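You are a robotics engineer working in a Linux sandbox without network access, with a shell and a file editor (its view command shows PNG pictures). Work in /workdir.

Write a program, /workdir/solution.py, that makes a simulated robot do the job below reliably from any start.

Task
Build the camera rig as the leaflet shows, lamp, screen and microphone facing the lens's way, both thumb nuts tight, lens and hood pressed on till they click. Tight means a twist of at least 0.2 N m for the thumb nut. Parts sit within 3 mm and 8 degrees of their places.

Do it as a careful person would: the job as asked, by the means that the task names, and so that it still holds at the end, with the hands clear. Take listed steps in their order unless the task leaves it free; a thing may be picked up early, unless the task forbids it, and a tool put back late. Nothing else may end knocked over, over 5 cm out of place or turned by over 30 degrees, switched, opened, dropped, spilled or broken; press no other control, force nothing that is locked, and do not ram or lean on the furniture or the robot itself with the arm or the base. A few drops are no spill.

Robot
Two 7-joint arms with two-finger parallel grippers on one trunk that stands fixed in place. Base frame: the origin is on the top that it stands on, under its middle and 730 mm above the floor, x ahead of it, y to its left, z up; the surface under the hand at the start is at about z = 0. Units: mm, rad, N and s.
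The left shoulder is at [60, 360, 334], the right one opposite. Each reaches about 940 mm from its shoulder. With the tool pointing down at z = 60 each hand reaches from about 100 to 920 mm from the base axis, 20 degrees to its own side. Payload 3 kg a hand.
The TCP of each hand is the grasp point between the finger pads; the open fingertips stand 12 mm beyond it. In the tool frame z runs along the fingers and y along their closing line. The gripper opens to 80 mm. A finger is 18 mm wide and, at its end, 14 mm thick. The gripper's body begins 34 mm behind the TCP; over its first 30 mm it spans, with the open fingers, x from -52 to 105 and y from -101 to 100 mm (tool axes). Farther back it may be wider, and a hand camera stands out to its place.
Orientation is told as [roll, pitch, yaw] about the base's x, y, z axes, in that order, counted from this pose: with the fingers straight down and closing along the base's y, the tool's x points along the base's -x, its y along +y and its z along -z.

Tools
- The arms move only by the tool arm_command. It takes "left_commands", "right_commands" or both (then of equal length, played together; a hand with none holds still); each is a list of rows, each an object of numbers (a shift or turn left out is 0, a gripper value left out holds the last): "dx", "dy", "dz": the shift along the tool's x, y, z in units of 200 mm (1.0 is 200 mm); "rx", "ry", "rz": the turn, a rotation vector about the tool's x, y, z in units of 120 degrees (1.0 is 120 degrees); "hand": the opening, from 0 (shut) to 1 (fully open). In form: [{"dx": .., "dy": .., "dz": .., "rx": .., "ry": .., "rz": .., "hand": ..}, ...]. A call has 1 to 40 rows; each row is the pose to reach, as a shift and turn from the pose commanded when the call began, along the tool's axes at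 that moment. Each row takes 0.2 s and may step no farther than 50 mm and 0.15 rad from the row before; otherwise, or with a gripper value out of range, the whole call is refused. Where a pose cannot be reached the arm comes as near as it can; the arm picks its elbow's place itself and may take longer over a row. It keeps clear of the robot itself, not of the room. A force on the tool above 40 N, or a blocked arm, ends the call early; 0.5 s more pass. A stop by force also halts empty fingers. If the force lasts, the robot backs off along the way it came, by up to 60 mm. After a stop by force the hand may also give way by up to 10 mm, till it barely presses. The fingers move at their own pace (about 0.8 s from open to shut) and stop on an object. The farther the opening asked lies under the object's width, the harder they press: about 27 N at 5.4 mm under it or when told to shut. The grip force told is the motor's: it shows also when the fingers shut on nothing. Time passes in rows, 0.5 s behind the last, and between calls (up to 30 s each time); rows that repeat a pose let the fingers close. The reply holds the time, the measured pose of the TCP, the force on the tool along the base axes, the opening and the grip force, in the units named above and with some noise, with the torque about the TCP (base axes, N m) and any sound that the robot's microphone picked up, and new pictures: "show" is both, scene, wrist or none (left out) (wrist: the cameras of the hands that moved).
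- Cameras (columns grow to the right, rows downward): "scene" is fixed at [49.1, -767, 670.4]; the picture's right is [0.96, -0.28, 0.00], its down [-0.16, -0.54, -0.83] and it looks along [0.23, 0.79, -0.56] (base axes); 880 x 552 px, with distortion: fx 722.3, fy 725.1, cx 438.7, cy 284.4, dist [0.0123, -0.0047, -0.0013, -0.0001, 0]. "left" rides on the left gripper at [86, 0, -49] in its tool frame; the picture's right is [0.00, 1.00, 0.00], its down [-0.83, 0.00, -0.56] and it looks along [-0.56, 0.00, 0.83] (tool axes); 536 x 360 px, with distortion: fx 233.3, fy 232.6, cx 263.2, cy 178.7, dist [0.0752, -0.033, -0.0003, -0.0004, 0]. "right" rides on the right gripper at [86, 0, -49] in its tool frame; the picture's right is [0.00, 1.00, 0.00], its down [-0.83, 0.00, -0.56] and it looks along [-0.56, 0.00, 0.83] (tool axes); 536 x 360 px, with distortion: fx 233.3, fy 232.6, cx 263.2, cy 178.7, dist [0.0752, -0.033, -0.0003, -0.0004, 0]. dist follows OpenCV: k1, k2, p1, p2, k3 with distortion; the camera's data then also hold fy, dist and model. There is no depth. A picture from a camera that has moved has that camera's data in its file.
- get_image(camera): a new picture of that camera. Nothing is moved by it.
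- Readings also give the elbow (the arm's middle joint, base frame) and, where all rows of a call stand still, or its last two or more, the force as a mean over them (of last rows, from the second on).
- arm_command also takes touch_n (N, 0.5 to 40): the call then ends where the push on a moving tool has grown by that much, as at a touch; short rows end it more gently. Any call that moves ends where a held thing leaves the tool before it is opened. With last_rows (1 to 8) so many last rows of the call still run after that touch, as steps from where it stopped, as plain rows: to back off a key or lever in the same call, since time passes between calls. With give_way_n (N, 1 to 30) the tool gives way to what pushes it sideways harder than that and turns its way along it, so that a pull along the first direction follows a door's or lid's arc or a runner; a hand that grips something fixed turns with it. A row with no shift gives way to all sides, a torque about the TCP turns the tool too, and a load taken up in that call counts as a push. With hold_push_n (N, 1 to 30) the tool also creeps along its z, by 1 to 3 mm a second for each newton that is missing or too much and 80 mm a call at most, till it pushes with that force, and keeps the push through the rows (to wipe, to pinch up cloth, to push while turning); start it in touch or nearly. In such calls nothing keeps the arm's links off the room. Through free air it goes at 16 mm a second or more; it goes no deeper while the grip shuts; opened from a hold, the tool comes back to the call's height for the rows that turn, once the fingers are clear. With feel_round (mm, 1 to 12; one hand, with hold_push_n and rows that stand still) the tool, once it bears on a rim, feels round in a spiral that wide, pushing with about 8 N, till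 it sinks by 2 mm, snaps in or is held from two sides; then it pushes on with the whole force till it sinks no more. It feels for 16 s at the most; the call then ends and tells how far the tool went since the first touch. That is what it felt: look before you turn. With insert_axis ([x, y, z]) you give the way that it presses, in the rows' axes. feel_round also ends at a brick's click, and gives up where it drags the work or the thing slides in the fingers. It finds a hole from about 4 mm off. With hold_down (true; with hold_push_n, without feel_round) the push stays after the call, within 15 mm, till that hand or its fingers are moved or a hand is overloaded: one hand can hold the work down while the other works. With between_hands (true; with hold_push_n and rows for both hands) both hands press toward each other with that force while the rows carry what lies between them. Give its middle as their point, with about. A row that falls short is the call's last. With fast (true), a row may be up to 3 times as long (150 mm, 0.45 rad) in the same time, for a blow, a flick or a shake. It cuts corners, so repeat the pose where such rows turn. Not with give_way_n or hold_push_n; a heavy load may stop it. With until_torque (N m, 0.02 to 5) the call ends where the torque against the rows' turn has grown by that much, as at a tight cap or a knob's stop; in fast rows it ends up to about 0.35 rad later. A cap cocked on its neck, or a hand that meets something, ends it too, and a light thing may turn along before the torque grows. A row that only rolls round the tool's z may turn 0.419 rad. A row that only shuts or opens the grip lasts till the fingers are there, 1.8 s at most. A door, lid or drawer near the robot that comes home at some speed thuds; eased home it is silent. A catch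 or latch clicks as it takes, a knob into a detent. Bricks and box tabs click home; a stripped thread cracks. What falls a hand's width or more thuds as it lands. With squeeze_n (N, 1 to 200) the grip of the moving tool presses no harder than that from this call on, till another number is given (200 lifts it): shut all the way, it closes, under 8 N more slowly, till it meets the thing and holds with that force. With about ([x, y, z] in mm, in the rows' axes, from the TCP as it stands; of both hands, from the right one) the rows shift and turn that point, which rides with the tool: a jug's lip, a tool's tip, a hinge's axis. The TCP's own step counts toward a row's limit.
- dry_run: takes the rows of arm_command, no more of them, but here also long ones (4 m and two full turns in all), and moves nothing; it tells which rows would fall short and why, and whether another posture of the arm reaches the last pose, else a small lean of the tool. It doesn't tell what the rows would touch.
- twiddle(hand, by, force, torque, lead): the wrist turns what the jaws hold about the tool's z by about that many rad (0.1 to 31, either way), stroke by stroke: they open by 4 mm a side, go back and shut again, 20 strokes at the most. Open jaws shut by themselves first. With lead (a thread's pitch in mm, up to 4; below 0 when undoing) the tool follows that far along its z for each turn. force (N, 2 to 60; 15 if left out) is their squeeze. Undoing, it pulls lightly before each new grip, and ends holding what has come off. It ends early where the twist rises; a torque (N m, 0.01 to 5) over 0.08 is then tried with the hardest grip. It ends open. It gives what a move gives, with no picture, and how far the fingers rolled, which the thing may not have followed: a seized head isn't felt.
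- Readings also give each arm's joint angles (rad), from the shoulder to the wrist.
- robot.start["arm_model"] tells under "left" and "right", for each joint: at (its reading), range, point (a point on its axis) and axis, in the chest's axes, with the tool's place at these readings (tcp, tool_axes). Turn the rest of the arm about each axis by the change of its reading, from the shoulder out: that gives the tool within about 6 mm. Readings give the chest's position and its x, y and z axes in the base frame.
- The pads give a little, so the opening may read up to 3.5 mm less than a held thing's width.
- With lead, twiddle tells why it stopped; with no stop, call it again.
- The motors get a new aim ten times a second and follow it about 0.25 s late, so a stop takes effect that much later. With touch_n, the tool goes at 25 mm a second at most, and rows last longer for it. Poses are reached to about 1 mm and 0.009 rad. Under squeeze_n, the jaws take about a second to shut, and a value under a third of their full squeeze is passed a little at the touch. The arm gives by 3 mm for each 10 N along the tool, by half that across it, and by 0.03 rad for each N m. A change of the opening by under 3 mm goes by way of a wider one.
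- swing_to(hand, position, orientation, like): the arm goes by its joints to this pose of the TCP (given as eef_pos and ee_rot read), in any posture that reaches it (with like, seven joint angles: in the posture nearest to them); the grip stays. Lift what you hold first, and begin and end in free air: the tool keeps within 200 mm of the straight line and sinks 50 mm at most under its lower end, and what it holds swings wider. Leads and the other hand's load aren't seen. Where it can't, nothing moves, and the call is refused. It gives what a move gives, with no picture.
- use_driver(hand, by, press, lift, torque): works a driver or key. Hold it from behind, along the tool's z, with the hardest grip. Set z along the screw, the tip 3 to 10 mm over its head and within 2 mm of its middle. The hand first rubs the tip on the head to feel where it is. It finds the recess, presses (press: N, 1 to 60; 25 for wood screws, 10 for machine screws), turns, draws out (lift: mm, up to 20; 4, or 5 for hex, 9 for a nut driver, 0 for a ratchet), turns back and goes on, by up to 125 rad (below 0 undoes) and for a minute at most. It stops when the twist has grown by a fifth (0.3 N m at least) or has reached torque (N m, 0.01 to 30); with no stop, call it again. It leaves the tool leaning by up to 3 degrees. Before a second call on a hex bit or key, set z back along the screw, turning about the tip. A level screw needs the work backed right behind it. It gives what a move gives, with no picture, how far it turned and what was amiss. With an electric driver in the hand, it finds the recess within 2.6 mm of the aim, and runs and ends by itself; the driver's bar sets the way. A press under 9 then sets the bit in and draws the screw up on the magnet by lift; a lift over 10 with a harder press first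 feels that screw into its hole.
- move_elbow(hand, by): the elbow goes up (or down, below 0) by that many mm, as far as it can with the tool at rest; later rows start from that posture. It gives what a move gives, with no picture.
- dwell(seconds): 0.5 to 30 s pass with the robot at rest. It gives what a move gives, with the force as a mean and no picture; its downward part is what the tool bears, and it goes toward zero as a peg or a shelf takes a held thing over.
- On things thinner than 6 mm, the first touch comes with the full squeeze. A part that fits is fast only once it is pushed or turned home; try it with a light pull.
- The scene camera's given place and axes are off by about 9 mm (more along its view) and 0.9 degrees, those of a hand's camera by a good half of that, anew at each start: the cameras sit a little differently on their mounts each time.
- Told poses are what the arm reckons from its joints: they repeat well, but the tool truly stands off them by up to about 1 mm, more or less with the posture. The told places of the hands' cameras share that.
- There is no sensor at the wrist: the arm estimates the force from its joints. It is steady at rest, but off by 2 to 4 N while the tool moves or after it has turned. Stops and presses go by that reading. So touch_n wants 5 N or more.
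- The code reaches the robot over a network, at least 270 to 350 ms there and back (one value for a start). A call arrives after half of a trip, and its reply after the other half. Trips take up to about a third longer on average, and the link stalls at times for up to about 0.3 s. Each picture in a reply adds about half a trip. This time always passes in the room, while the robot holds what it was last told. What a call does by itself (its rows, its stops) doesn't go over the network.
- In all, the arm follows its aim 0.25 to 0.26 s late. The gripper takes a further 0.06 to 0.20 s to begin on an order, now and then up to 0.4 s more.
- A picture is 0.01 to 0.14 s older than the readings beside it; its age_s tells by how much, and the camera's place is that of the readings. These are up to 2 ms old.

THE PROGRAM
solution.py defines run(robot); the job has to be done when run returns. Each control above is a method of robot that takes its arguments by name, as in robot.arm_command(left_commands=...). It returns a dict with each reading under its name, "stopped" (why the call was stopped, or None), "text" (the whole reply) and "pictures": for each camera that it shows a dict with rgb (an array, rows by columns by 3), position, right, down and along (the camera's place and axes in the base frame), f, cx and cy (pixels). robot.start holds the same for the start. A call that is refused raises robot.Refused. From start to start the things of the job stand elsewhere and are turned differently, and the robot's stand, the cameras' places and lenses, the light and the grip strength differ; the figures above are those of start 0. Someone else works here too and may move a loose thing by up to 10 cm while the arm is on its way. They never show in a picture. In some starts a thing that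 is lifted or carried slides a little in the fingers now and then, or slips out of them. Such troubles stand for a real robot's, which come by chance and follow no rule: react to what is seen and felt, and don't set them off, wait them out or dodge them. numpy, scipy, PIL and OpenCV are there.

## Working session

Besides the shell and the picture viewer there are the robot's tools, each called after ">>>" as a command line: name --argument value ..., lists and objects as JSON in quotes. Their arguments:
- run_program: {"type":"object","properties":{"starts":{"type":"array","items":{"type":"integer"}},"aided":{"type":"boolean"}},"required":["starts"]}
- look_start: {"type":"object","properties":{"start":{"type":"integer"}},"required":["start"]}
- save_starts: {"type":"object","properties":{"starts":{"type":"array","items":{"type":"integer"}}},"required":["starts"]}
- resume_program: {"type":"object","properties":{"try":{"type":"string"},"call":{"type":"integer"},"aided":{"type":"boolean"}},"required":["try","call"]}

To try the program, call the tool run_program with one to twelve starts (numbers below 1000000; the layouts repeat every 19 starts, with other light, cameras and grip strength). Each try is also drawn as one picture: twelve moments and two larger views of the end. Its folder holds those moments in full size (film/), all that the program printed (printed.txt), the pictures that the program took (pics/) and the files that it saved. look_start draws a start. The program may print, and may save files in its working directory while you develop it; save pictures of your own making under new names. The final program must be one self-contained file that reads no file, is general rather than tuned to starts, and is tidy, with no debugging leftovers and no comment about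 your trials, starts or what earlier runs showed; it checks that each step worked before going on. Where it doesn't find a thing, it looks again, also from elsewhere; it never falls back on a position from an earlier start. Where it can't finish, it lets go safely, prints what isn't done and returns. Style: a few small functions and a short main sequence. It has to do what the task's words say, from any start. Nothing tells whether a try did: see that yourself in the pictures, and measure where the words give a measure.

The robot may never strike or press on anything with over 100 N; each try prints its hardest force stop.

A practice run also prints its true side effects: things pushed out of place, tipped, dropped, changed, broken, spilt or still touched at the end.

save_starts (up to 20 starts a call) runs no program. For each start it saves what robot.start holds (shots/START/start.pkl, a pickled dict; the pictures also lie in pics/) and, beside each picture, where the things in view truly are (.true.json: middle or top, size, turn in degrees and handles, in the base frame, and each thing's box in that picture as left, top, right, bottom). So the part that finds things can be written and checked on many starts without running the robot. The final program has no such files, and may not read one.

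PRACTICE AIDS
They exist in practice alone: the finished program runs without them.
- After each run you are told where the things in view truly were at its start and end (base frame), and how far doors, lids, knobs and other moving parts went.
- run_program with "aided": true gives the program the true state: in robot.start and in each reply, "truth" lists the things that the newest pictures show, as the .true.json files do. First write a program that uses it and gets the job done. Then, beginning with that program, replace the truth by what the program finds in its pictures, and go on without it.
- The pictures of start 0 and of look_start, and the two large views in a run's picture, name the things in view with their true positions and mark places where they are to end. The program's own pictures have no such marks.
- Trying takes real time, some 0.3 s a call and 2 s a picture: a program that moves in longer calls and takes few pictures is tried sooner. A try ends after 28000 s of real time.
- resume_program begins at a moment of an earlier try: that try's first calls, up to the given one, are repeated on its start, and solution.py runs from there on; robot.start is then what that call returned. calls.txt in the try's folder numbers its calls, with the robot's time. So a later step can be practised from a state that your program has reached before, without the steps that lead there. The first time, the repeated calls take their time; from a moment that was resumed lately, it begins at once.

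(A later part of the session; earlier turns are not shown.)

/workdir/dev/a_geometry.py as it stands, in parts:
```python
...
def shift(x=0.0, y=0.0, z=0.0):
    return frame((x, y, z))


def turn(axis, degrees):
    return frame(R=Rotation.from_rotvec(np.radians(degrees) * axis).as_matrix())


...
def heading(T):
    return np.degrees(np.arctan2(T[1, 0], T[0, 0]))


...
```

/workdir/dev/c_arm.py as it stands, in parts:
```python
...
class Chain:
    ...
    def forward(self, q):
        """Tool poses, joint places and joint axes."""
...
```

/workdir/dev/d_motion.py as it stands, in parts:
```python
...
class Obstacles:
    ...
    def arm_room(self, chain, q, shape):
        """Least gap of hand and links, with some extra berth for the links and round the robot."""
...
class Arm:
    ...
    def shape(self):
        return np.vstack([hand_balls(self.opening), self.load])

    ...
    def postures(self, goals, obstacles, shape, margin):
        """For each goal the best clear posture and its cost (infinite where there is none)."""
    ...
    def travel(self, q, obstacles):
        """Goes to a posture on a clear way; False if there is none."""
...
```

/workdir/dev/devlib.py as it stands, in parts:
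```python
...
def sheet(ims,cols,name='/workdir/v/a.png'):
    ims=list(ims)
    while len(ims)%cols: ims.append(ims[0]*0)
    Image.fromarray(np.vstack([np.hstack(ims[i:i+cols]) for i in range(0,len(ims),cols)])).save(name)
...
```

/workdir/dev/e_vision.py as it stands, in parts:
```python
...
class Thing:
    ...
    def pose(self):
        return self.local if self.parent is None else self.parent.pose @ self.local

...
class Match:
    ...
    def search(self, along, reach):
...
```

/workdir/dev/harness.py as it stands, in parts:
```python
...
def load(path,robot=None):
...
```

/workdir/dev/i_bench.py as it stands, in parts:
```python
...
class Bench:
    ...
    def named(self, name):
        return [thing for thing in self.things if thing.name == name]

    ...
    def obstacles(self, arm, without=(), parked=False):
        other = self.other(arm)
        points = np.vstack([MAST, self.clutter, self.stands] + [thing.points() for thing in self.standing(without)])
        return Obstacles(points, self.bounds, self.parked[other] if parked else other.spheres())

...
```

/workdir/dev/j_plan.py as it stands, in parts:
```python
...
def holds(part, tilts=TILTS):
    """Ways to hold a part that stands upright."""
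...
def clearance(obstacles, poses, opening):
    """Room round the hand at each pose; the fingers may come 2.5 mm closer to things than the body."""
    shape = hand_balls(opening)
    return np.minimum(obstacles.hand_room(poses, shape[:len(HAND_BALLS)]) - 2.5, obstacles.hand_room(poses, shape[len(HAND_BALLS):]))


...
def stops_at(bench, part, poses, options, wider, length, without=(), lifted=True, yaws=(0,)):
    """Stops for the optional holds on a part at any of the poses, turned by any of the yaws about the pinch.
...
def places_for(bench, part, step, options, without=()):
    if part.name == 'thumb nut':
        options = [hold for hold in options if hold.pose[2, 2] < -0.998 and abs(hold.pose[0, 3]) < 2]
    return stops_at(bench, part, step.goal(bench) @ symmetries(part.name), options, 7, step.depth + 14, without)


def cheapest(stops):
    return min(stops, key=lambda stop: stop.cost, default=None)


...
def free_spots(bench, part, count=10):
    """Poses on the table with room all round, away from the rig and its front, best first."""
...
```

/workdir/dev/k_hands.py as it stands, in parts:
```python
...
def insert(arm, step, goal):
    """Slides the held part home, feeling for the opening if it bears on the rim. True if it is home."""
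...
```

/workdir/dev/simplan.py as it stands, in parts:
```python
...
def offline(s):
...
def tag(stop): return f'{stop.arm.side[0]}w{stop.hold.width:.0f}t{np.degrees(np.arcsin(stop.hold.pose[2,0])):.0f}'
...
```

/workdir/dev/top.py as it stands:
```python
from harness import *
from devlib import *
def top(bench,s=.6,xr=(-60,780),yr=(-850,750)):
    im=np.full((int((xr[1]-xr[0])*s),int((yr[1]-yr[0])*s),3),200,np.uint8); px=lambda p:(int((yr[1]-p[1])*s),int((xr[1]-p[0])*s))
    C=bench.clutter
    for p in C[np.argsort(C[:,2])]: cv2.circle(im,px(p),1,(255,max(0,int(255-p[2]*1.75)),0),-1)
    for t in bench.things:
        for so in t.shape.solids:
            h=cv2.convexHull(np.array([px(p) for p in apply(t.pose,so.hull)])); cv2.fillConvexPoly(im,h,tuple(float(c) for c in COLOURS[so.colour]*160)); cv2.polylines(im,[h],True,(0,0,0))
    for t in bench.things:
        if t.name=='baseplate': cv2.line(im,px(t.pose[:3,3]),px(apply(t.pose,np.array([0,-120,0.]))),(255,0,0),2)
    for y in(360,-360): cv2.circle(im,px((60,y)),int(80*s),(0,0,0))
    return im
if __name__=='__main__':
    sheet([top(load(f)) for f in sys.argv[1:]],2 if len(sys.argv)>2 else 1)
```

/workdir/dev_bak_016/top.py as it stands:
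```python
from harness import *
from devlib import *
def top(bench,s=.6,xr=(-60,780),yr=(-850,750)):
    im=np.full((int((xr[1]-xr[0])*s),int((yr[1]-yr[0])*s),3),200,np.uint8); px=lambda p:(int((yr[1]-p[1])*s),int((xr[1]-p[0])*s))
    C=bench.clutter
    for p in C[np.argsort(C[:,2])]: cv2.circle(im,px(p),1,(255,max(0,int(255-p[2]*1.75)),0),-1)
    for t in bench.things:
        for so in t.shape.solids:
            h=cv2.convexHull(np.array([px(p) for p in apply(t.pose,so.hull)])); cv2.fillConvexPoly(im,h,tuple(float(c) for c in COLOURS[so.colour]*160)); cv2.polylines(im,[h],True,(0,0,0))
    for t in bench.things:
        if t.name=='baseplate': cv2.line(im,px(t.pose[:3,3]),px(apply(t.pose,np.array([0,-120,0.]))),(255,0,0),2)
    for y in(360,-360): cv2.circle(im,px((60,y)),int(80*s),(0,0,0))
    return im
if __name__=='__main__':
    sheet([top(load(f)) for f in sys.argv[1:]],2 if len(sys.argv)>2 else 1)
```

```bash
cd /workdir; grep -E "^(45[2-9]|46[0-1]) |tow" runs/020_start19/calls.log | cut -c1-330; grep -A9 "===== tow" runs/020_start24/calls.log | cut -c1-220; awk '/^--- 457$/,/^--- 458$/' runs/020_start19/texts.log | grep -E "right_joint|stopped"; cat > /tmp/p3.py <<'E'
import sys; sys.path.insert(0,'/workdir/dev')
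from simplan import *
n=[0]
def sw(s,q): n[0]+=1
Arm.swing=sw
b=load(glob.glob('/workdir/runs/020_start19/ck_*_end.pkl')[0]); part=b.named('hood')[0]; step=STEPS[11]; print(b.named('baseplate')[0].pose[:2,3],heading(b.named('baseplate')[0].pose))
for st in sorted(places_for(b,part,step,holds(part)),key=lambda s:s.cost)[:10]:
    arm=st.arm; arm.opening=st.hold.width; arm.load=st.load; t0=time.time(); n[0]=0; ob=b.obstacles(arm,[part],parked=True)
    print(tag(st),round(st.cost,1),st.laden.round().tolist(),ob.arm_room(arm.chain,st.postures[2:],arm.shape()),arm.travel(st.postures[2],ob),n,time.time()-t0)
E
python /tmp/p3.py
```

```text
      # ##### tow route ['shock mount', 'lamp']
      # ##### tow route ['lamp']
      # ##### tow route []
      # ===== tow right [447.91  55.51] 85.74 [324.46  51.69] 129.67
452 t1404 arm_command {'right_commands': 1} -> [413.9 113.2 171.2] F[-0.7 -1.4  0.4] M[ 0.23 -0.14 -0.04] o31.7 g0.0  
453 get_image {'camera': 'right'}
454 t1408 arm_command {'right_commands': 12, 'touch_n': 9} -> [412.9 114.  115.3] F[-0.3  1.7 -0.4] M[-0.25  0.01  0.05] o31.7 g0.1  
455 t1410 arm_command {'right_commands': 1} -> [412.8 114.2 115.4] F[-0.5  2.9 -0.5] M[-0.23 -0.04  0.12] o18.0 g28.3  
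456 t1418 arm_command {'right_commands': 36} -> [297.7  79.1 119. ] F[13.8  0.6 -9.4] M[-0.3  -0.03  0.47] o18.0 g27.9  
457 t1420 arm_command {'right_commands': 9} -> [274.1  72.  119.8] F[-4.5  0.8 -1.6] M[-0.38  0.08  0.45] o18.0 g27.9 stopped in row 8 (right hand): the force on the tool passed its limit at 40 N (the readings are from after the stop); the commanded pose is now the measured one {'stops so far': '1, the hardest at 40 N', 'stopped
458 t1421 arm_command {'right_commands': 1} -> [274.1  72.  119.8] F[-6.7 -3.5 10.6] M[-0.47  0.09  0.35] o18.0 g28.0  {'stops so far': '1, the hardest at 40 N'}
459 t1423 arm_command {'right_commands': 1} -> [274.2  72.  119.7] F[-1.   0.9 -2. ] M[-0.37  0.01  0.17] o42.0 g0.2  {'stops so far': '1, the hardest at 40 N'}
460 t1425 arm_command {'right_commands': 4} -> [275.   72.4 170.6] F[-0.9  1.2 -2.4] M[-0.32 -0.18  0.17] o42.0 g0.1  {'stops so far': '1, the hardest at 40 N'}
461 get_image {'camera': 'right'}
      # ##### tow route []
      # ===== tow right [343.3   53.95] 128.18 [305.04  65.61] 128.26
      # ===== tow right [434.05  -5.25] 88.44 [337.39 -12.29] 126.22
320 t995 arm_command {'right_commands': 1} -> [460.9  70.8 184.6] F[ 0.5 -0.2 -0.8] M[ 0.04  0.1  -0.32] o31.5 g0.0  
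321 t997 swing_to {'hand': 'right', 'position': [397.56, 50.76, 171.0]} -> [397.4  50.9 171.3] F[ 1.4 -1.4  0.2] M[ 0.04  0.19 -0.22] o31.5 g0.0  
322 t998 arm_command {'right_commands': 1} -> [397.7  51.  171.3] F[ 0.6 -1.   0.6] M[-0.06  0.07 -0.23] o31.5 g0.2  
323 get_image {'camera': 'right'}
      # rig [0.82 0.7  0.77 0.83 0.5  0.83 0.63 0.77 0.41 0.04 0.24] base [ 0.1 -0.2 -0.2 -0.1  0.  -0.2] mount [-0.   0.2 -0.2  0.1  0.   0. ]
324 t1002 arm_command {'right_commands': 12, 'touch_n': 9} -> [398.2  50.7 114.9] F[-0.9  1.3  1.2] M[-0.08  0.1   0.05] o31.5 g0.1  
325 t1004 arm_command {'right_commands': 1} -> [398.2  51.4 115.2] F[-0.4  2.5  0.3] M[0.01 0.13 0.13] o18.0 g31.9  
326 t1012 arm_command {'right_commands': 36} -> [313.5  21.9 118.2] F[13.1  3.  -7.9] M[-0.23  0.05  0.63] o18.0 g32.6  
327 t1015 arm_command {'right_commands': 12} -> [279.6  10.6 119.3] F[14.7  1.5 -4.4] M[0.2  0.13 0.5 ] o18.0 g31.8  
--
      # ===== tow right [345.88  -9.04] 126.44 [308.     3.79] 126.52
367 t1103 arm_command {'right_commands': 1} -> [443.1  64.6  89.7] F[-2.  -1.4 -1.1] M[-0.1  -0.23  0.07] o32.0 g0.1  
368 t1106 swing_to {'hand': 'right', 'position': [292.52, 19.93, 169.71]} -> [292.4  20.6 170. ] F[-1.8 -0.8 -0.7] M[ 0.25 -0.28  0.19] o32.0 g0.2  
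369 t1107 arm_command {'right_commands': 1} -> [292.7  20.6 169.9] F[-1.2 -0.5 -0.9] M[ 0.19 -0.18  0.21] o32.0 g0.0  
370 get_image {'camera': 'right'}
      # rig [0.82 0.46 0.71 0.84 0.6  0.87 0.7  0.54 0.46 0.02 0.32 0.  ] base [-0.2  0.2 -0.  -0.   0.   0.2] mount [ 0.   0.  -0.   0.1  0.   0. ]
371 t1112 arm_command {'right_commands': 12, 'touch_n': 9} -> [283.   12.3 115.2] F[-0.2 -0.6  0.9] M[-0.07 -0.14  0.02] o32.0 g0.0  
372 t1114 arm_command {'right_commands': 1} -> [282.7  12.6 115.3] F[-1.3  1.1  0.3] M[ 0.08 -0.41 -0.06] o18.0 g32.1  
373 t1118 arm_command {'right_commands': 18} -> [249.1  21.4 117.7] F[13.7 -9.5 -6.5] M[ 0.11  0.4  -0.33] o18.0 g31.9  
374 t1119 arm_command {'right_commands': 1} -> [249.1  21.4 117.7] F[  9.6 -13.4   6.1] M[-0.04 -0.19 -0.55] o18.0 g32.0  
right_joint angles: [0.93, 0.199, 0.173, 2.461, -0.07, 0.485, 0.499]
stopped in row 8 (right hand): the force on the tool passed its limit at 40 N (the readings are from after the stop); the commanded pose is now the measured one
[310.25  61.01] 126.18492641557937
lw54t48 1.0 [[18.0, 13.0, -0.0], [18.0, 13.0, 66.0]] [18.] True [1] 0.08042049407958984
lw54t48 1.0 [[18.0, 13.0, -0.0], [18.0, 13.0, 66.0]] [18.] True [1] 0.0869438648223877
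rw54t48 1.1 [[18.0, 13.0, -0.0], [18.0, 13.0, 66.0]] [18.] True [1] 0.11677002906799316
rw54t48 1.1 [[18.0, 13.0, -0.0], [18.0, 13.0, 66.0]] [18.] True [1] 0.11471915245056152
lw54t48 1.2 [[18.0, 13.0, -0.0], [18.0, 13.0, 66.0]] [18.] True [1] 0.10155010223388672
rw54t48 1.2 [[18.0, 13.0, -0.0], [18.0, 13.0, 66.0]] [18.] True [1] 0.12160468101501465
lw54t36 1.8 [[18.0, 13.0, -0.0], [18.0, 13.0, 66.0]] [18.] True [1] 0.1032857894897461
lw54t48 2.9 [[18.0, 13.0, -0.0], [18.0, 13.0, 66.0]] [15.76] True [2] 0.3759424686431885
```

```bash
cd /workdir; grep -E "^(51[2-9]|52[0-9]) " runs/020_start19/calls.log | cut -c1-150; for n in 519 520 521 522 523 525 527; do awk "/^--- $n\$/,/^right_elbow/" runs/020_start19/texts.log | grep -E "right_joint"; done
```

```text
512 get_image {'camera': 'right'}
513 t1543 arm_command {'right_commands': 1} -> [344.6  23.8 196.8] F[-2.5  1.7 -0.8] M[-0.34 -0.38  0.4 ] o67.9 g0.0  {'stops so far': '1, the hardest
514 t1545 swing_to {'hand': 'right', 'position': [344.49, 24.13, 336.5]} -> [344.4  24.2 336.5] F[-1.5  1.1 -2.4] M[-0.3  -0.31  0.22] o67.9 g0.0  {'s
515 t1547 swing_to {'hand': 'right', 'position': [249.15, 223.67, 72.71]} -> [249.1 223.7  72.3] F[-3.5  1.  -1.2] M[-0.44 -0.58  0.32] o67.9 g0.1  {'
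516 t1548 arm_command {'right_commands': 1} -> [248.9 223.5  72.4] F[-2.9  0.6 -1.1] M[-0.52 -0.47  0.27] o67.9 g0.0  {'stops so far': '1, the hardest
517 get_image {'camera': 'right'}
518 t1552 arm_command {'right_commands': 12, 'touch_n': 9} -> [259.2 217.1  17.7] F[0.4 0.1 0.8] M[0.27 0.08 0.06] o67.9 g0.2  {'stops so far': '1, th
519 t1554 arm_command {'right_commands': 1} -> [259.3 217.1  17.6] F[0.2 0.1 0.7] M[ 0.27 -0.02  0.1 ] o53.0 g27.6  {'stops so far': '1, the hardest a
520 t1555 arm_command {'right_commands': 3} -> [259.8 217.6  50. ] F[ 1.   0.5 -0.3] M[ 0.27 -0.03  0.14] o53.0 g27.7  {'stops so far': '1, the hardes
521 t1568 swing_to {'hand': 'right', 'position': [502.91, 18.03, 580.32]} -> [502.9  17.5 580.2] F[ 1.  -0.4 -0.1] M[0.27 0.01 0.23] o53.0 g27.8  {'st
522 t1570 swing_to {'hand': 'right', 'position': [525.91, 22.42, 436.91]} -> [526.   22.2 436.7] F[ 1.6  0.3 -0.1] M[0.19 0.05 0.19] o53.0 g27.5  {'st
523 t1572 swing_to {'hand': 'right', 'position': [500.46, -3.87, 275.73]} -> [500.5  -4.1 275.7] F[ 1.1 -1.   0.8] M[0.21 0.1  0.14] o53.0 g27.9  {'st
524 swing_to {'hand': 'right', 'position': [416.82, -69.75, 129.5]} REFUSED it found no way there; nothing moved
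525 t1575 arm_command {'right_commands': 10} -> [416.5 -69.8 129.3] F[1.4 0.  1.1] M[ 0.31  0.27 -0.06] o53.0 g28.0  {'stops so far': '1, the hardest 
526 swing_to {'hand': 'right', 'position': [278.84, -160.16, 41.93]} REFUSED it found no way there; nothing moved
527 t1578 arm_command {'right_commands': 10} -> [ 279.  -160.3   42.4] F[2.9 0.6 0. ] M[ 0.49  0.33 -0.05] o53.0 g28.1  {'stops so far': '1, the harde
528 get_image {'camera': 'right'}
529 t1580 arm_command {'right_commands': 1} -> [ 279.1 -160.3   42.2] F[3.2 0.9 0.3] M[ 0.42  0.22 -0.04] o53.0 g27.6  {'stops so far': '1, the hardes
right_joint angles: [1.25, 0.717, 0.016, 1.89, -0.379, 0.614, -1.033]
right_joint angles: [1.236, 0.646, 0.033, 1.913, -0.368, 0.663, -1.051]
right_joint angles: [1.11, -0.365, -0.37, 2.169, -0.463, 0.412, -1.6]
right_joint angles: [1.023, -0.176, -0.38, 2.286, -0.862, 0.223, -1.904]
right_joint angles: [0.988, 0.014, -0.445, 2.405, -1.243, 0.03, -2.21]
right_joint angles: [0.901, 0.209, -0.457, 2.531, -1.59, -0.178, -2.55]
right_joint angles: [0.642, 0.389, -0.298, 2.648, -1.998, -0.354, -2.854]
```

```bash
cd /workdir; cat > /tmp/p4.py <<'E'
import sys; sys.path.insert(0,'/workdir/dev')
from simplan import *
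n=[0]
def sw(s,q): n[0]+=1
Arm.swing=sw
b=load(glob.glob('/workdir/runs/020_start19/ck_*_end.pkl')[0]); part=b.named('hood')[0]; arm=b.arms[1]; arm.q=np.array([1.236, 0.646, 0.033, 1.913, -0.368, 0.663, -1.051])
H=[h for h in holds(part) if abs(np.degrees(np.arcsin(h.pose[2,0]))-12)<1]; part.parent=arm; arm.pose=arm.chain.forward(arm.q[None])[0][0]; part.local=inv(H[0].pose); arm.held=part
for spot in free_spots(b,part,6):
    st=cheapest(stops_at(b,part,spot@SPINS[::2],H,14,24))
    if not st: continue
    arm.opening=st.hold.width; arm.load=st.load; t0=time.time(); n[0]=0; ob=b.obstacles(arm,[part],parked=True)
    print(spot[:2,3],tag(st),round(st.cost,1),ob.arm_room(arm.chain,np.array([arm.q,st.postures[2]]),arm.shape()),arm.travel(st.postures[2],ob),n,time.time()-t0)
E
python /tmp/p4.py; cd dev; (python simplan.py 2 10 12 14 > /tmp/sp1.txt 2>&1 &); python simplan.py 9 15 | cut -c1-600; sleep 100; cat /tmp/sp1.txt | cut -c1-500
```

```text
[ 278.53 -159.62] rw54t12 1.3 [11.15 18.  ] True [3] 2.0208921432495117
[396.76 360.38] rw54t12 0.6 [11.15 18.  ] True [3] 2.086923837661743
[258.82 380.38] rw54t12 3.7 [11.15 -1.68] True [3] 2.253876209259033
9 [399. -77.] -180 69s (13s) [side grip:rw28t36 ->[358. 320.]] [power bank:lw60t48 ASKEW ->[239. 240.]] **battery: no hand gets at the battery** nut spin room 2
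15 [308. 253.] 97 86s **ROOM no hand gets at the thumb nut** (12s) [monitor:lw20t60 ASKEW ->[180. 641.]] [monitor:lw20t36 ->[180. 641.]] [bridge bar:lw36t-0 ->[339. 581.]] **thumb nut: no hand gets at the thumb nut** nut spin room 2 **hood: the rig has no room for the hood** [windscreen:lw29t12 ->[180. -39.]] [monitor:lw20t24 ->[180. 641.]]
2 [410. -50.] -90 51s [battery:rw30t-0 ->[299. 320.]] (7s) thumb n:lw27t-0/2.8 nut spin room 2 microph:lw17t22/1.7 [monitor:rw20t-24 ASKEW ->[318. 180.]]
10 [430. -76.] -104 55s (5s) [thumb nut:rw27t48 ->[612. 304.]] nut spin room 2
12 [416.  59.] -103 54s (6s) [release plate:rw32t12 ->[ 601. -312.]] nut spin room 2 **windscreen: no hand gets at the windscreen** monitor:lw20t60/1.8
14 [ 372. -135.] 11 58s (13s) power b:rw32t12/1.6 memory :rw2t60/1.7 nut spin room 2 [shock mount:rw24t48 ->[180.  20.]]
```

```bash
cd /workdir/dev; cat > /tmp/c12.py <<'E'
import sys; sys.path.insert(0,'/workdir/dev')
from simplan import *
b=offline(12); part=b.named('windscreen')[0]; print([(l.pose[:2,3],heading(l.pose)) for l in b.named('leaflet')],b.bounds[1:,3],part.pose[:3,3]); ob=b.obstacles(b.arms[0],[part]); res=[]
for yaw,tilt,back in itertools.product(range(0,360,5),range(-72,73,12),(0,6)):
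    T=part.pose@shift(z=19+back)@turn(Z,yaw)@turn(Y,tilt)@TOOL_DOWN@shift(z=-3)
    res.append((clearance(ob,T[None],43)[0],yaw,tilt,back))
res=np.array(res); print(res[np.argsort(-res[:,0])[:12]].round().tolist())
E
python /tmp/c12.py; python /tmp/why.py 12:wind 15:thumb 2>&1 | cut -c1-250; python - <<'E'
import sys; sys.path.insert(0,'/workdir/dev')
from simplan import *
from top import top
sheet([top(offline(s),.8,yr=(-500,750)) for s in (12,15)],2)
E
```

```text
[(array([520.96,  18.33]), np.float64(-1.888252671482336)), (array([ 518.  , -646.67]), np.float64(0.0))] [-742.   -653.33] [ 692.89 -256.47   -0.  ]
[[1.0, 205.0, 60.0, 6.0], [-4.0, 200.0, 60.0, 6.0], [-5.0, 205.0, 60.0, 0.0], [-5.0, 200.0, 60.0, 0.0], [-5.0, 205.0, 48.0, 6.0], [-5.0, 205.0, 48.0, 0.0], [-7.0, 20.0, -36.0, 0.0], [-7.0, 200.0, 36.0, 0.0], [-7.0, 20.0, -36.0, 6.0], [-7.0, 200.0, 36.0, 6.0], [-7.0, 210.0, 60.0, 6.0], [-7.0, 210.0, 60.0, 0.0]]
12 windscreen [ 693. -256.] 17
   fits 0 ways 0 
  place
   fits 88 ways 87 | left ik 205 best gaps(hand,links,other,trunk,self) [ 24.  18. 135.  95. 104.] n ok 170 final 60 | right ik 275 best gaps(hand,links,other,trunk,self) [ 24.  18. 126. 107. 114.] n ok 230 final 60 
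15 thumb nut [188. 330.] 0
   fits 69 ways 68 | left ik 0 | right ik 234 best gaps(hand,links,other,trunk,self) [ 18.  12.  12. 335. 309.] n ok 3 final 0 
15 thumb nut [118.  20.] 0
   fits 55 ways 55 | left ik 174 best gaps(hand,links,other,trunk,self) [ 30.  18. 157. 118. 127.] n ok 145 final 55 | right ik 182 best gaps(hand,links,other,trunk,self) [ 30.  18. 127.  88. 103.] n ok 132 final 53 
  place
   fits 168 ways 168 | left ik 454 best gaps(hand,links,other,trunk,self) [ 30.  18. 322. 125.  96.] n ok 423 final 121 | right ik 648 best gaps(hand,links,other,trunk,self) [ 30.  18. 106. 231. 214.] n ok 612 final 153 
15 thumb nut [118.  20.] 0
   fits 55 ways 55 | left ik 174 best gaps(hand,links,other,trunk,self) [ 30.  18. 157. 118. 127.] n ok 145 final 55 | right ik 182 best gaps(hand,links,other,trunk,self) [ 30.  18. 127.  88. 103.] n ok 132 final 53 
  place
   fits 163 ways 163 | left ik 162 best gaps(hand,links,other,trunk,self) [ 30.  18. 444.  75.  59.] n ok 152 final 46 | right ik 486 best gaps(hand,links,other,trunk,self) [ 21.  18.  27. 348. 312.] n ok 350 final 67 
```

View /workdir/v/a.png

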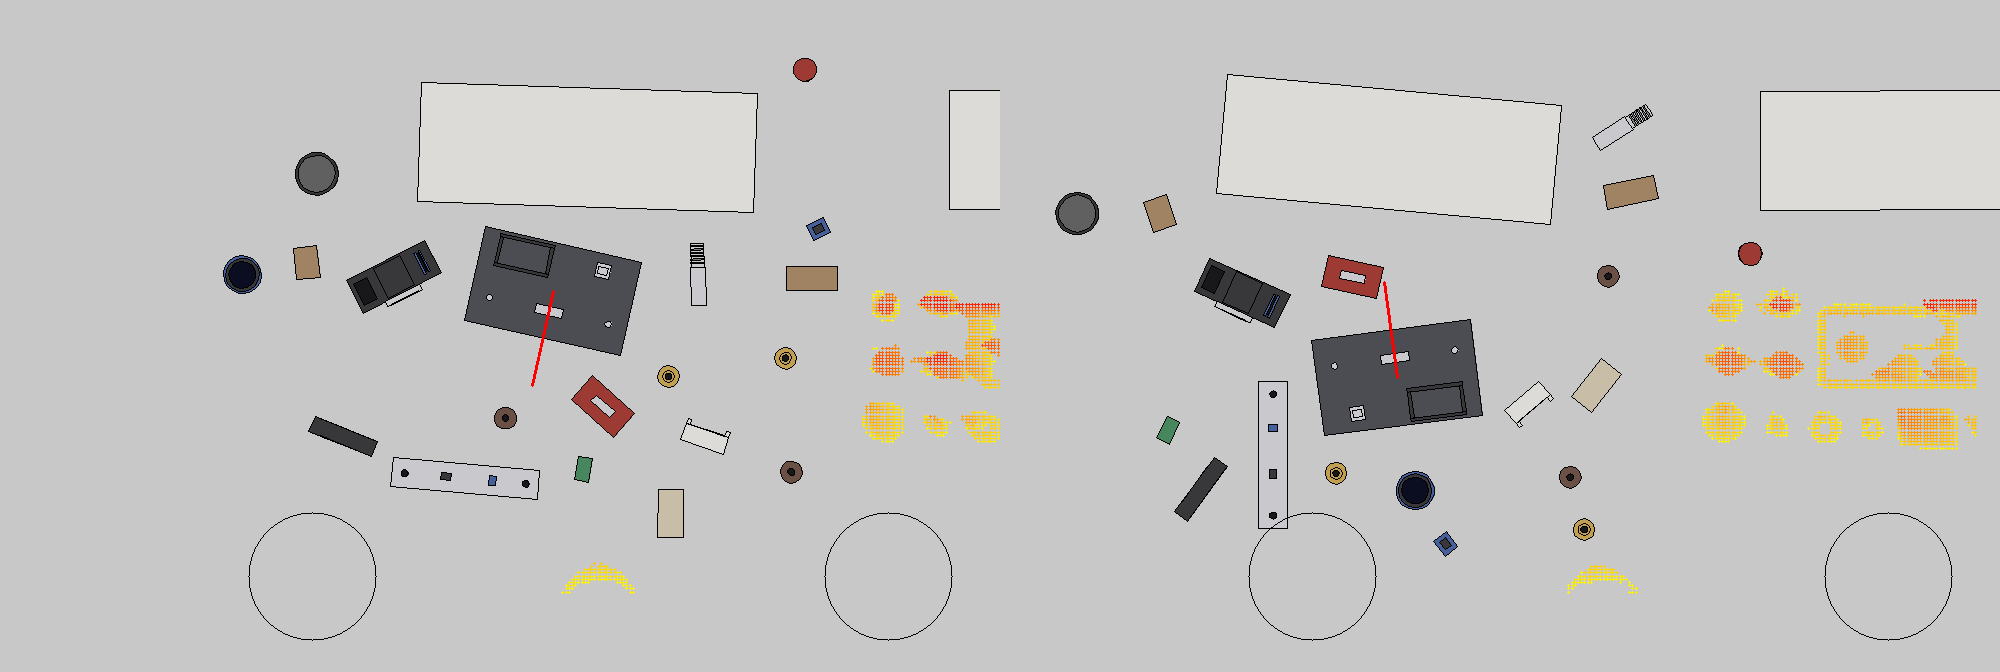

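```bash
cd /workdir; python - <<'E'
import glob,re,collections
D=collections.defaultdict(list)
for f in sorted(glob.glob('runs/020_start*/calls.log')):
    name=None; first=False
    for l in open(f):
        m=re.search(r'===== pick (.*) (left|right) w([\d.]+) tilt (\S+)',l)
        if m: name=m.group(1); first=True; w=m.group(3); t=m.group(4)
        m=re.search(r'# grip \[(.*?)\] \[(.*)\]',l)
        if m and first:
            first=False; b=[float(x) for x in m.group(1).split(',')]; s=[float(x) for x in m.group(2).split()]
            D[name].append(f"{f[14:16]}:{b[0]:.2f}"+(f"/{max(b):.2f}{[round(x) for x in s]}".replace(' ','') if max(map(abs,s))>2 else ''))
for k,v in D.items(): print(k,' '.join(v))
E
grep -h "felt\|!!!!" runs/020_start21/calls.log | cut -c1-110
```

```text
release plate 19:0.86 20:0.97 21:1.00 22:0.81 22:0.86/1.06[-2,1,-2] 24:0.85 28:0.97 30:0.67/0.67[-1,1,-2] 30:0.80/1.08[-3,3,-4] 33:0.87
power bank 19:0.75 20:0.64 21:0.54/0.63[2,-5,-2] 21:0.79/0.89[2,-3,-3] 22:0.65 24:0.63 28:0.42 28:0.71 30:0.74 33:0.79
camera 19:0.67 20:0.57 21:0.54 22:0.81/0.84[1,-2,-2] 24:0.83/0.85[-2,1,0] 28:0.70 30:0.66 33:0.70
memory card 19:0.58/0.83[-10,-1,-9] 19:0.40 20:0.77 21:0.50 22:0.65/0.66[2,0,2] 24:1.11 28:0.54 30:0.91 33:0.40
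battery 19:0.99 20:1.10 21:0.90/0.92[2,-2,-3] 21:0.92 22:1.10 24:1.02 30:1.09 33:1.15
side grip 19:0.79 19:0.56 20:0.94 20:0.76 21:0.93 21:0.93 22:0.95 22:0.93 24:0.75 24:0.78 28:0.88 30:0.72 30:1.01 33:0.85 33:0.50
bridge bar 19:0.87 20:0.63 21:0.76 22:0.86 24:1.01 30:1.02 33:0.48/0.51[2,-1,0]
thumb nut 19:0.63 19:0.52 20:0.66 21:0.79 22:0.76 22:0.73 24:0.58 24:0.67 30:0.69 33:0.41
shock mount 19:0.67 24:0.73
lamp 19:0.48/0.53[-4,4,-3] 24:1.20
lens 19:0.56/0.60[-3,2,0] 22:1.13 24:0.40/0.77[2,-3,0]
hood 19:1.12 22:1.26 24:0.76
microphone 20:1.02 24:0.85
filter 24:0.42/0.58[-6,11,5]
      # !!!!! the power bank has slid in the fingers
      # felt [-1.8 -0.9  4.8 -0.   0.1  0.6] stopped in row 2 (left hand): it sank and bears again, or is held
      # felt [-1.8  0.2  5.3 -0.1 -0.4 -0.1] stopped in row 2 (left hand): it sank and bears again, or is held
      # felt [-1.6 -0.1  5.1 -0.1 -0.5  1. ] None 
      # !!!!! the power bank does not go on
      # !!!!! the left arm does not get through
      # !!!!! the power bank is not where it was
      # felt [ 0.2 -2.4  0.2 -0.2  0.6 -0.1] stopped in row 2 (left hand): it sank and bears again, or is held
      # !!!!! the left hand cannot get to its place
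      # !!!!! the thumb nut is not where it was
```

```bash
cd /workdir; wc -l dev/[a-m]_*.py; cat /tmp/ed.py; cat dev/harness.py
```

```text
    81 dev/a_geometry.py
   133 dev/b_shapes.py
   105 dev/c_arm.py
   202 dev/d_motion.py
   303 dev/e_vision.py
    57 dev/f_parts.py
    73 dev/g_survey.py
   167 dev/h_find.py
   160 dev/i_bench.py
   200 dev/j_plan.py
   324 dev/k_hands.py
   181 dev/l_steps.py
    86 dev/m_main.py
  2072 total
def sub(f,a,b,n=1):
    f='/workdir/dev/'+f; s=open(f).read(); assert s.count(a)>=1,(f,a); open(f,'w').write(s.replace(a,b) if n==0 else s.replace(a,b,n))
def cut(f,a,b,new):
    "replace from the start of a up to (not including) b"
    f='/workdir/dev/'+f; s=open(f).read(); i=s.index(a); j=s.index(b,i+1) if b else len(s); open(f,'w').write(s[:i]+new+s[j:])
"""dev only: logging robot proxy, checkpoints"""
import sys; sys.path.insert(0,'/workdir/dev')
import os
os.environ.setdefault('OMP_NUM_THREADS','1'); os.environ.setdefault('OPENBLAS_NUM_THREADS','1')
import pickle,time,resource,numpy as np,cv2
cv2.setNumThreads(1)
np.set_printoptions(precision=2,suppress=True,linewidth=200)
class Proxy:
    def __init__(s,robot,n=0): s._r=robot; s.n=n; s.start=robot.start; s.Refused=robot.Refused; s.clock=0; s.log=LOG[0]=open('calls.log','a',buffering=1)
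    def __getstate__(s): return dict(n=s.n)
    def __setstate__(s,d): s.__dict__.update(d)
    def __getattr__(s,k):
        if k.startswith('_'): raise AttributeError(k)
        f=getattr(s._r,k)
        def call(**a):
            s.n+=1
            short={q:(len(v) if q.endswith('commands') else np.round(v,2).tolist() if isinstance(v,(list,float)) else v) for q,v in a.items() if q not in('like','orientation')}
            try: r=f(**a)
            except Exception as e:
                s.log.write(f'{s.n} {k} {short} REFUSED {e}\n'); raise
            side=a.get('hand') or ('left' if 'left_commands' in a else 'right')
            if 'clock' in r:
                s.clock=r['clock']
                extra={q:v for q,v in r.items() if not q.startswith(('left','right','chest')) and q not in('clock','text','pictures','truth','stopped')}
                s.log.write(f"{s.n} t{r['clock']:.0f} {k} {short} -> {np.array(r[side+'_eef_pos'])} F{np.array(r[side+'_force'])} M{np.array(r[side+'_wrist_torque'])} o{r[side+'_opening']} g{r[side+'_gripper_force']} {r['stopped'] or ''} {extra or ''}\n")
                open('texts.log','a').write(f"--- {s.n}\n{r['text']}\n")
            else: s.log.write(f'{s.n} {k} {short}\n')
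            return r
        return call
def save(bench,tag=''):
    for a in bench.arms: a.reply={k:v for k,v in a.reply.items() if k!='pictures'}
    pickle.dump(bench,open(f'ck_{bench.robot.n:04d}{tag}.pkl','wb'))
def load(path,robot=None):
    bench=pickle.load(open(path,'rb'))
    if not hasattr(bench,'stands'):
        import i_bench; bench.stands=np.zeros((0,3))
        if bench.named('leaflet'): i_bench.note_walls(bench); bench.clutter=bench.clutter[bench.clutter[:,0]<-bench.bounds[1,3]-140]
    if robot is not None:
        bench.robot=Proxy(robot,bench.robot.n)
        for a in bench.arms: a.robot=bench.robot
    return bench
def mem(): return resource.getrusage(resource.RUSAGE_SELF).ru_maxrss//1024

LOG=[None]
def log(*a):
    if LOG[0] is not None: LOG[0].write('      # '+' '.join(f'{x:.2f}' if isinstance(x,float) else str(x) for x in a)+'\n')
def snapshot(bench,arm,picture,hidden):
    os.makedirs('views',exist_ok=True); T=bench.things
    things=[(t.name,len(t.shape.solids),t.local,None if t.parent is None else T.index(t.parent) if t.parent in T else t.parent.side) for t in T]
    pickle.dump(dict(side=arm.side,pic={k:v for k,v in picture.items() if k!='rgb'},png=cv2.imencode('.png',picture['rgb'])[1],pose=arm.pose,opening=arm.opening,hidden=hidden,
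        mount=arm.mount.local,things=things,poses={a.side:a.pose for a in bench.arms}),open(f'views/{bench.robot.n:04d}.pkl','wb'))

RESUME=[None]
def begin(bench,to_do,G):
    robot=bench.robot
    if robot.start['clock']>0:
        path=min(RESUME,key=lambda p:abs(max(a.reply['clock'] for a in load(p).arms)-robot.start['clock']))
        bench=load(path,robot)
        for t in bench.things:
            if t.name in G['SHAPES']: t.shape=G['IN_HOLDER'][t.name] if t.name in G['IN_HOLDER'] and len(t.shape.solids)==2 else G['SHAPES'][t.name]
        G['explore']=lambda b:None
        if hasattr(bench,'done'): G['rescue_parts']=lambda b:None
        return bench,to_do[getattr(bench,'done',0):]
    bench.robot=Proxy(robot)
    for a in bench.arms: a.robot=bench.robot
    return bench,to_do
```

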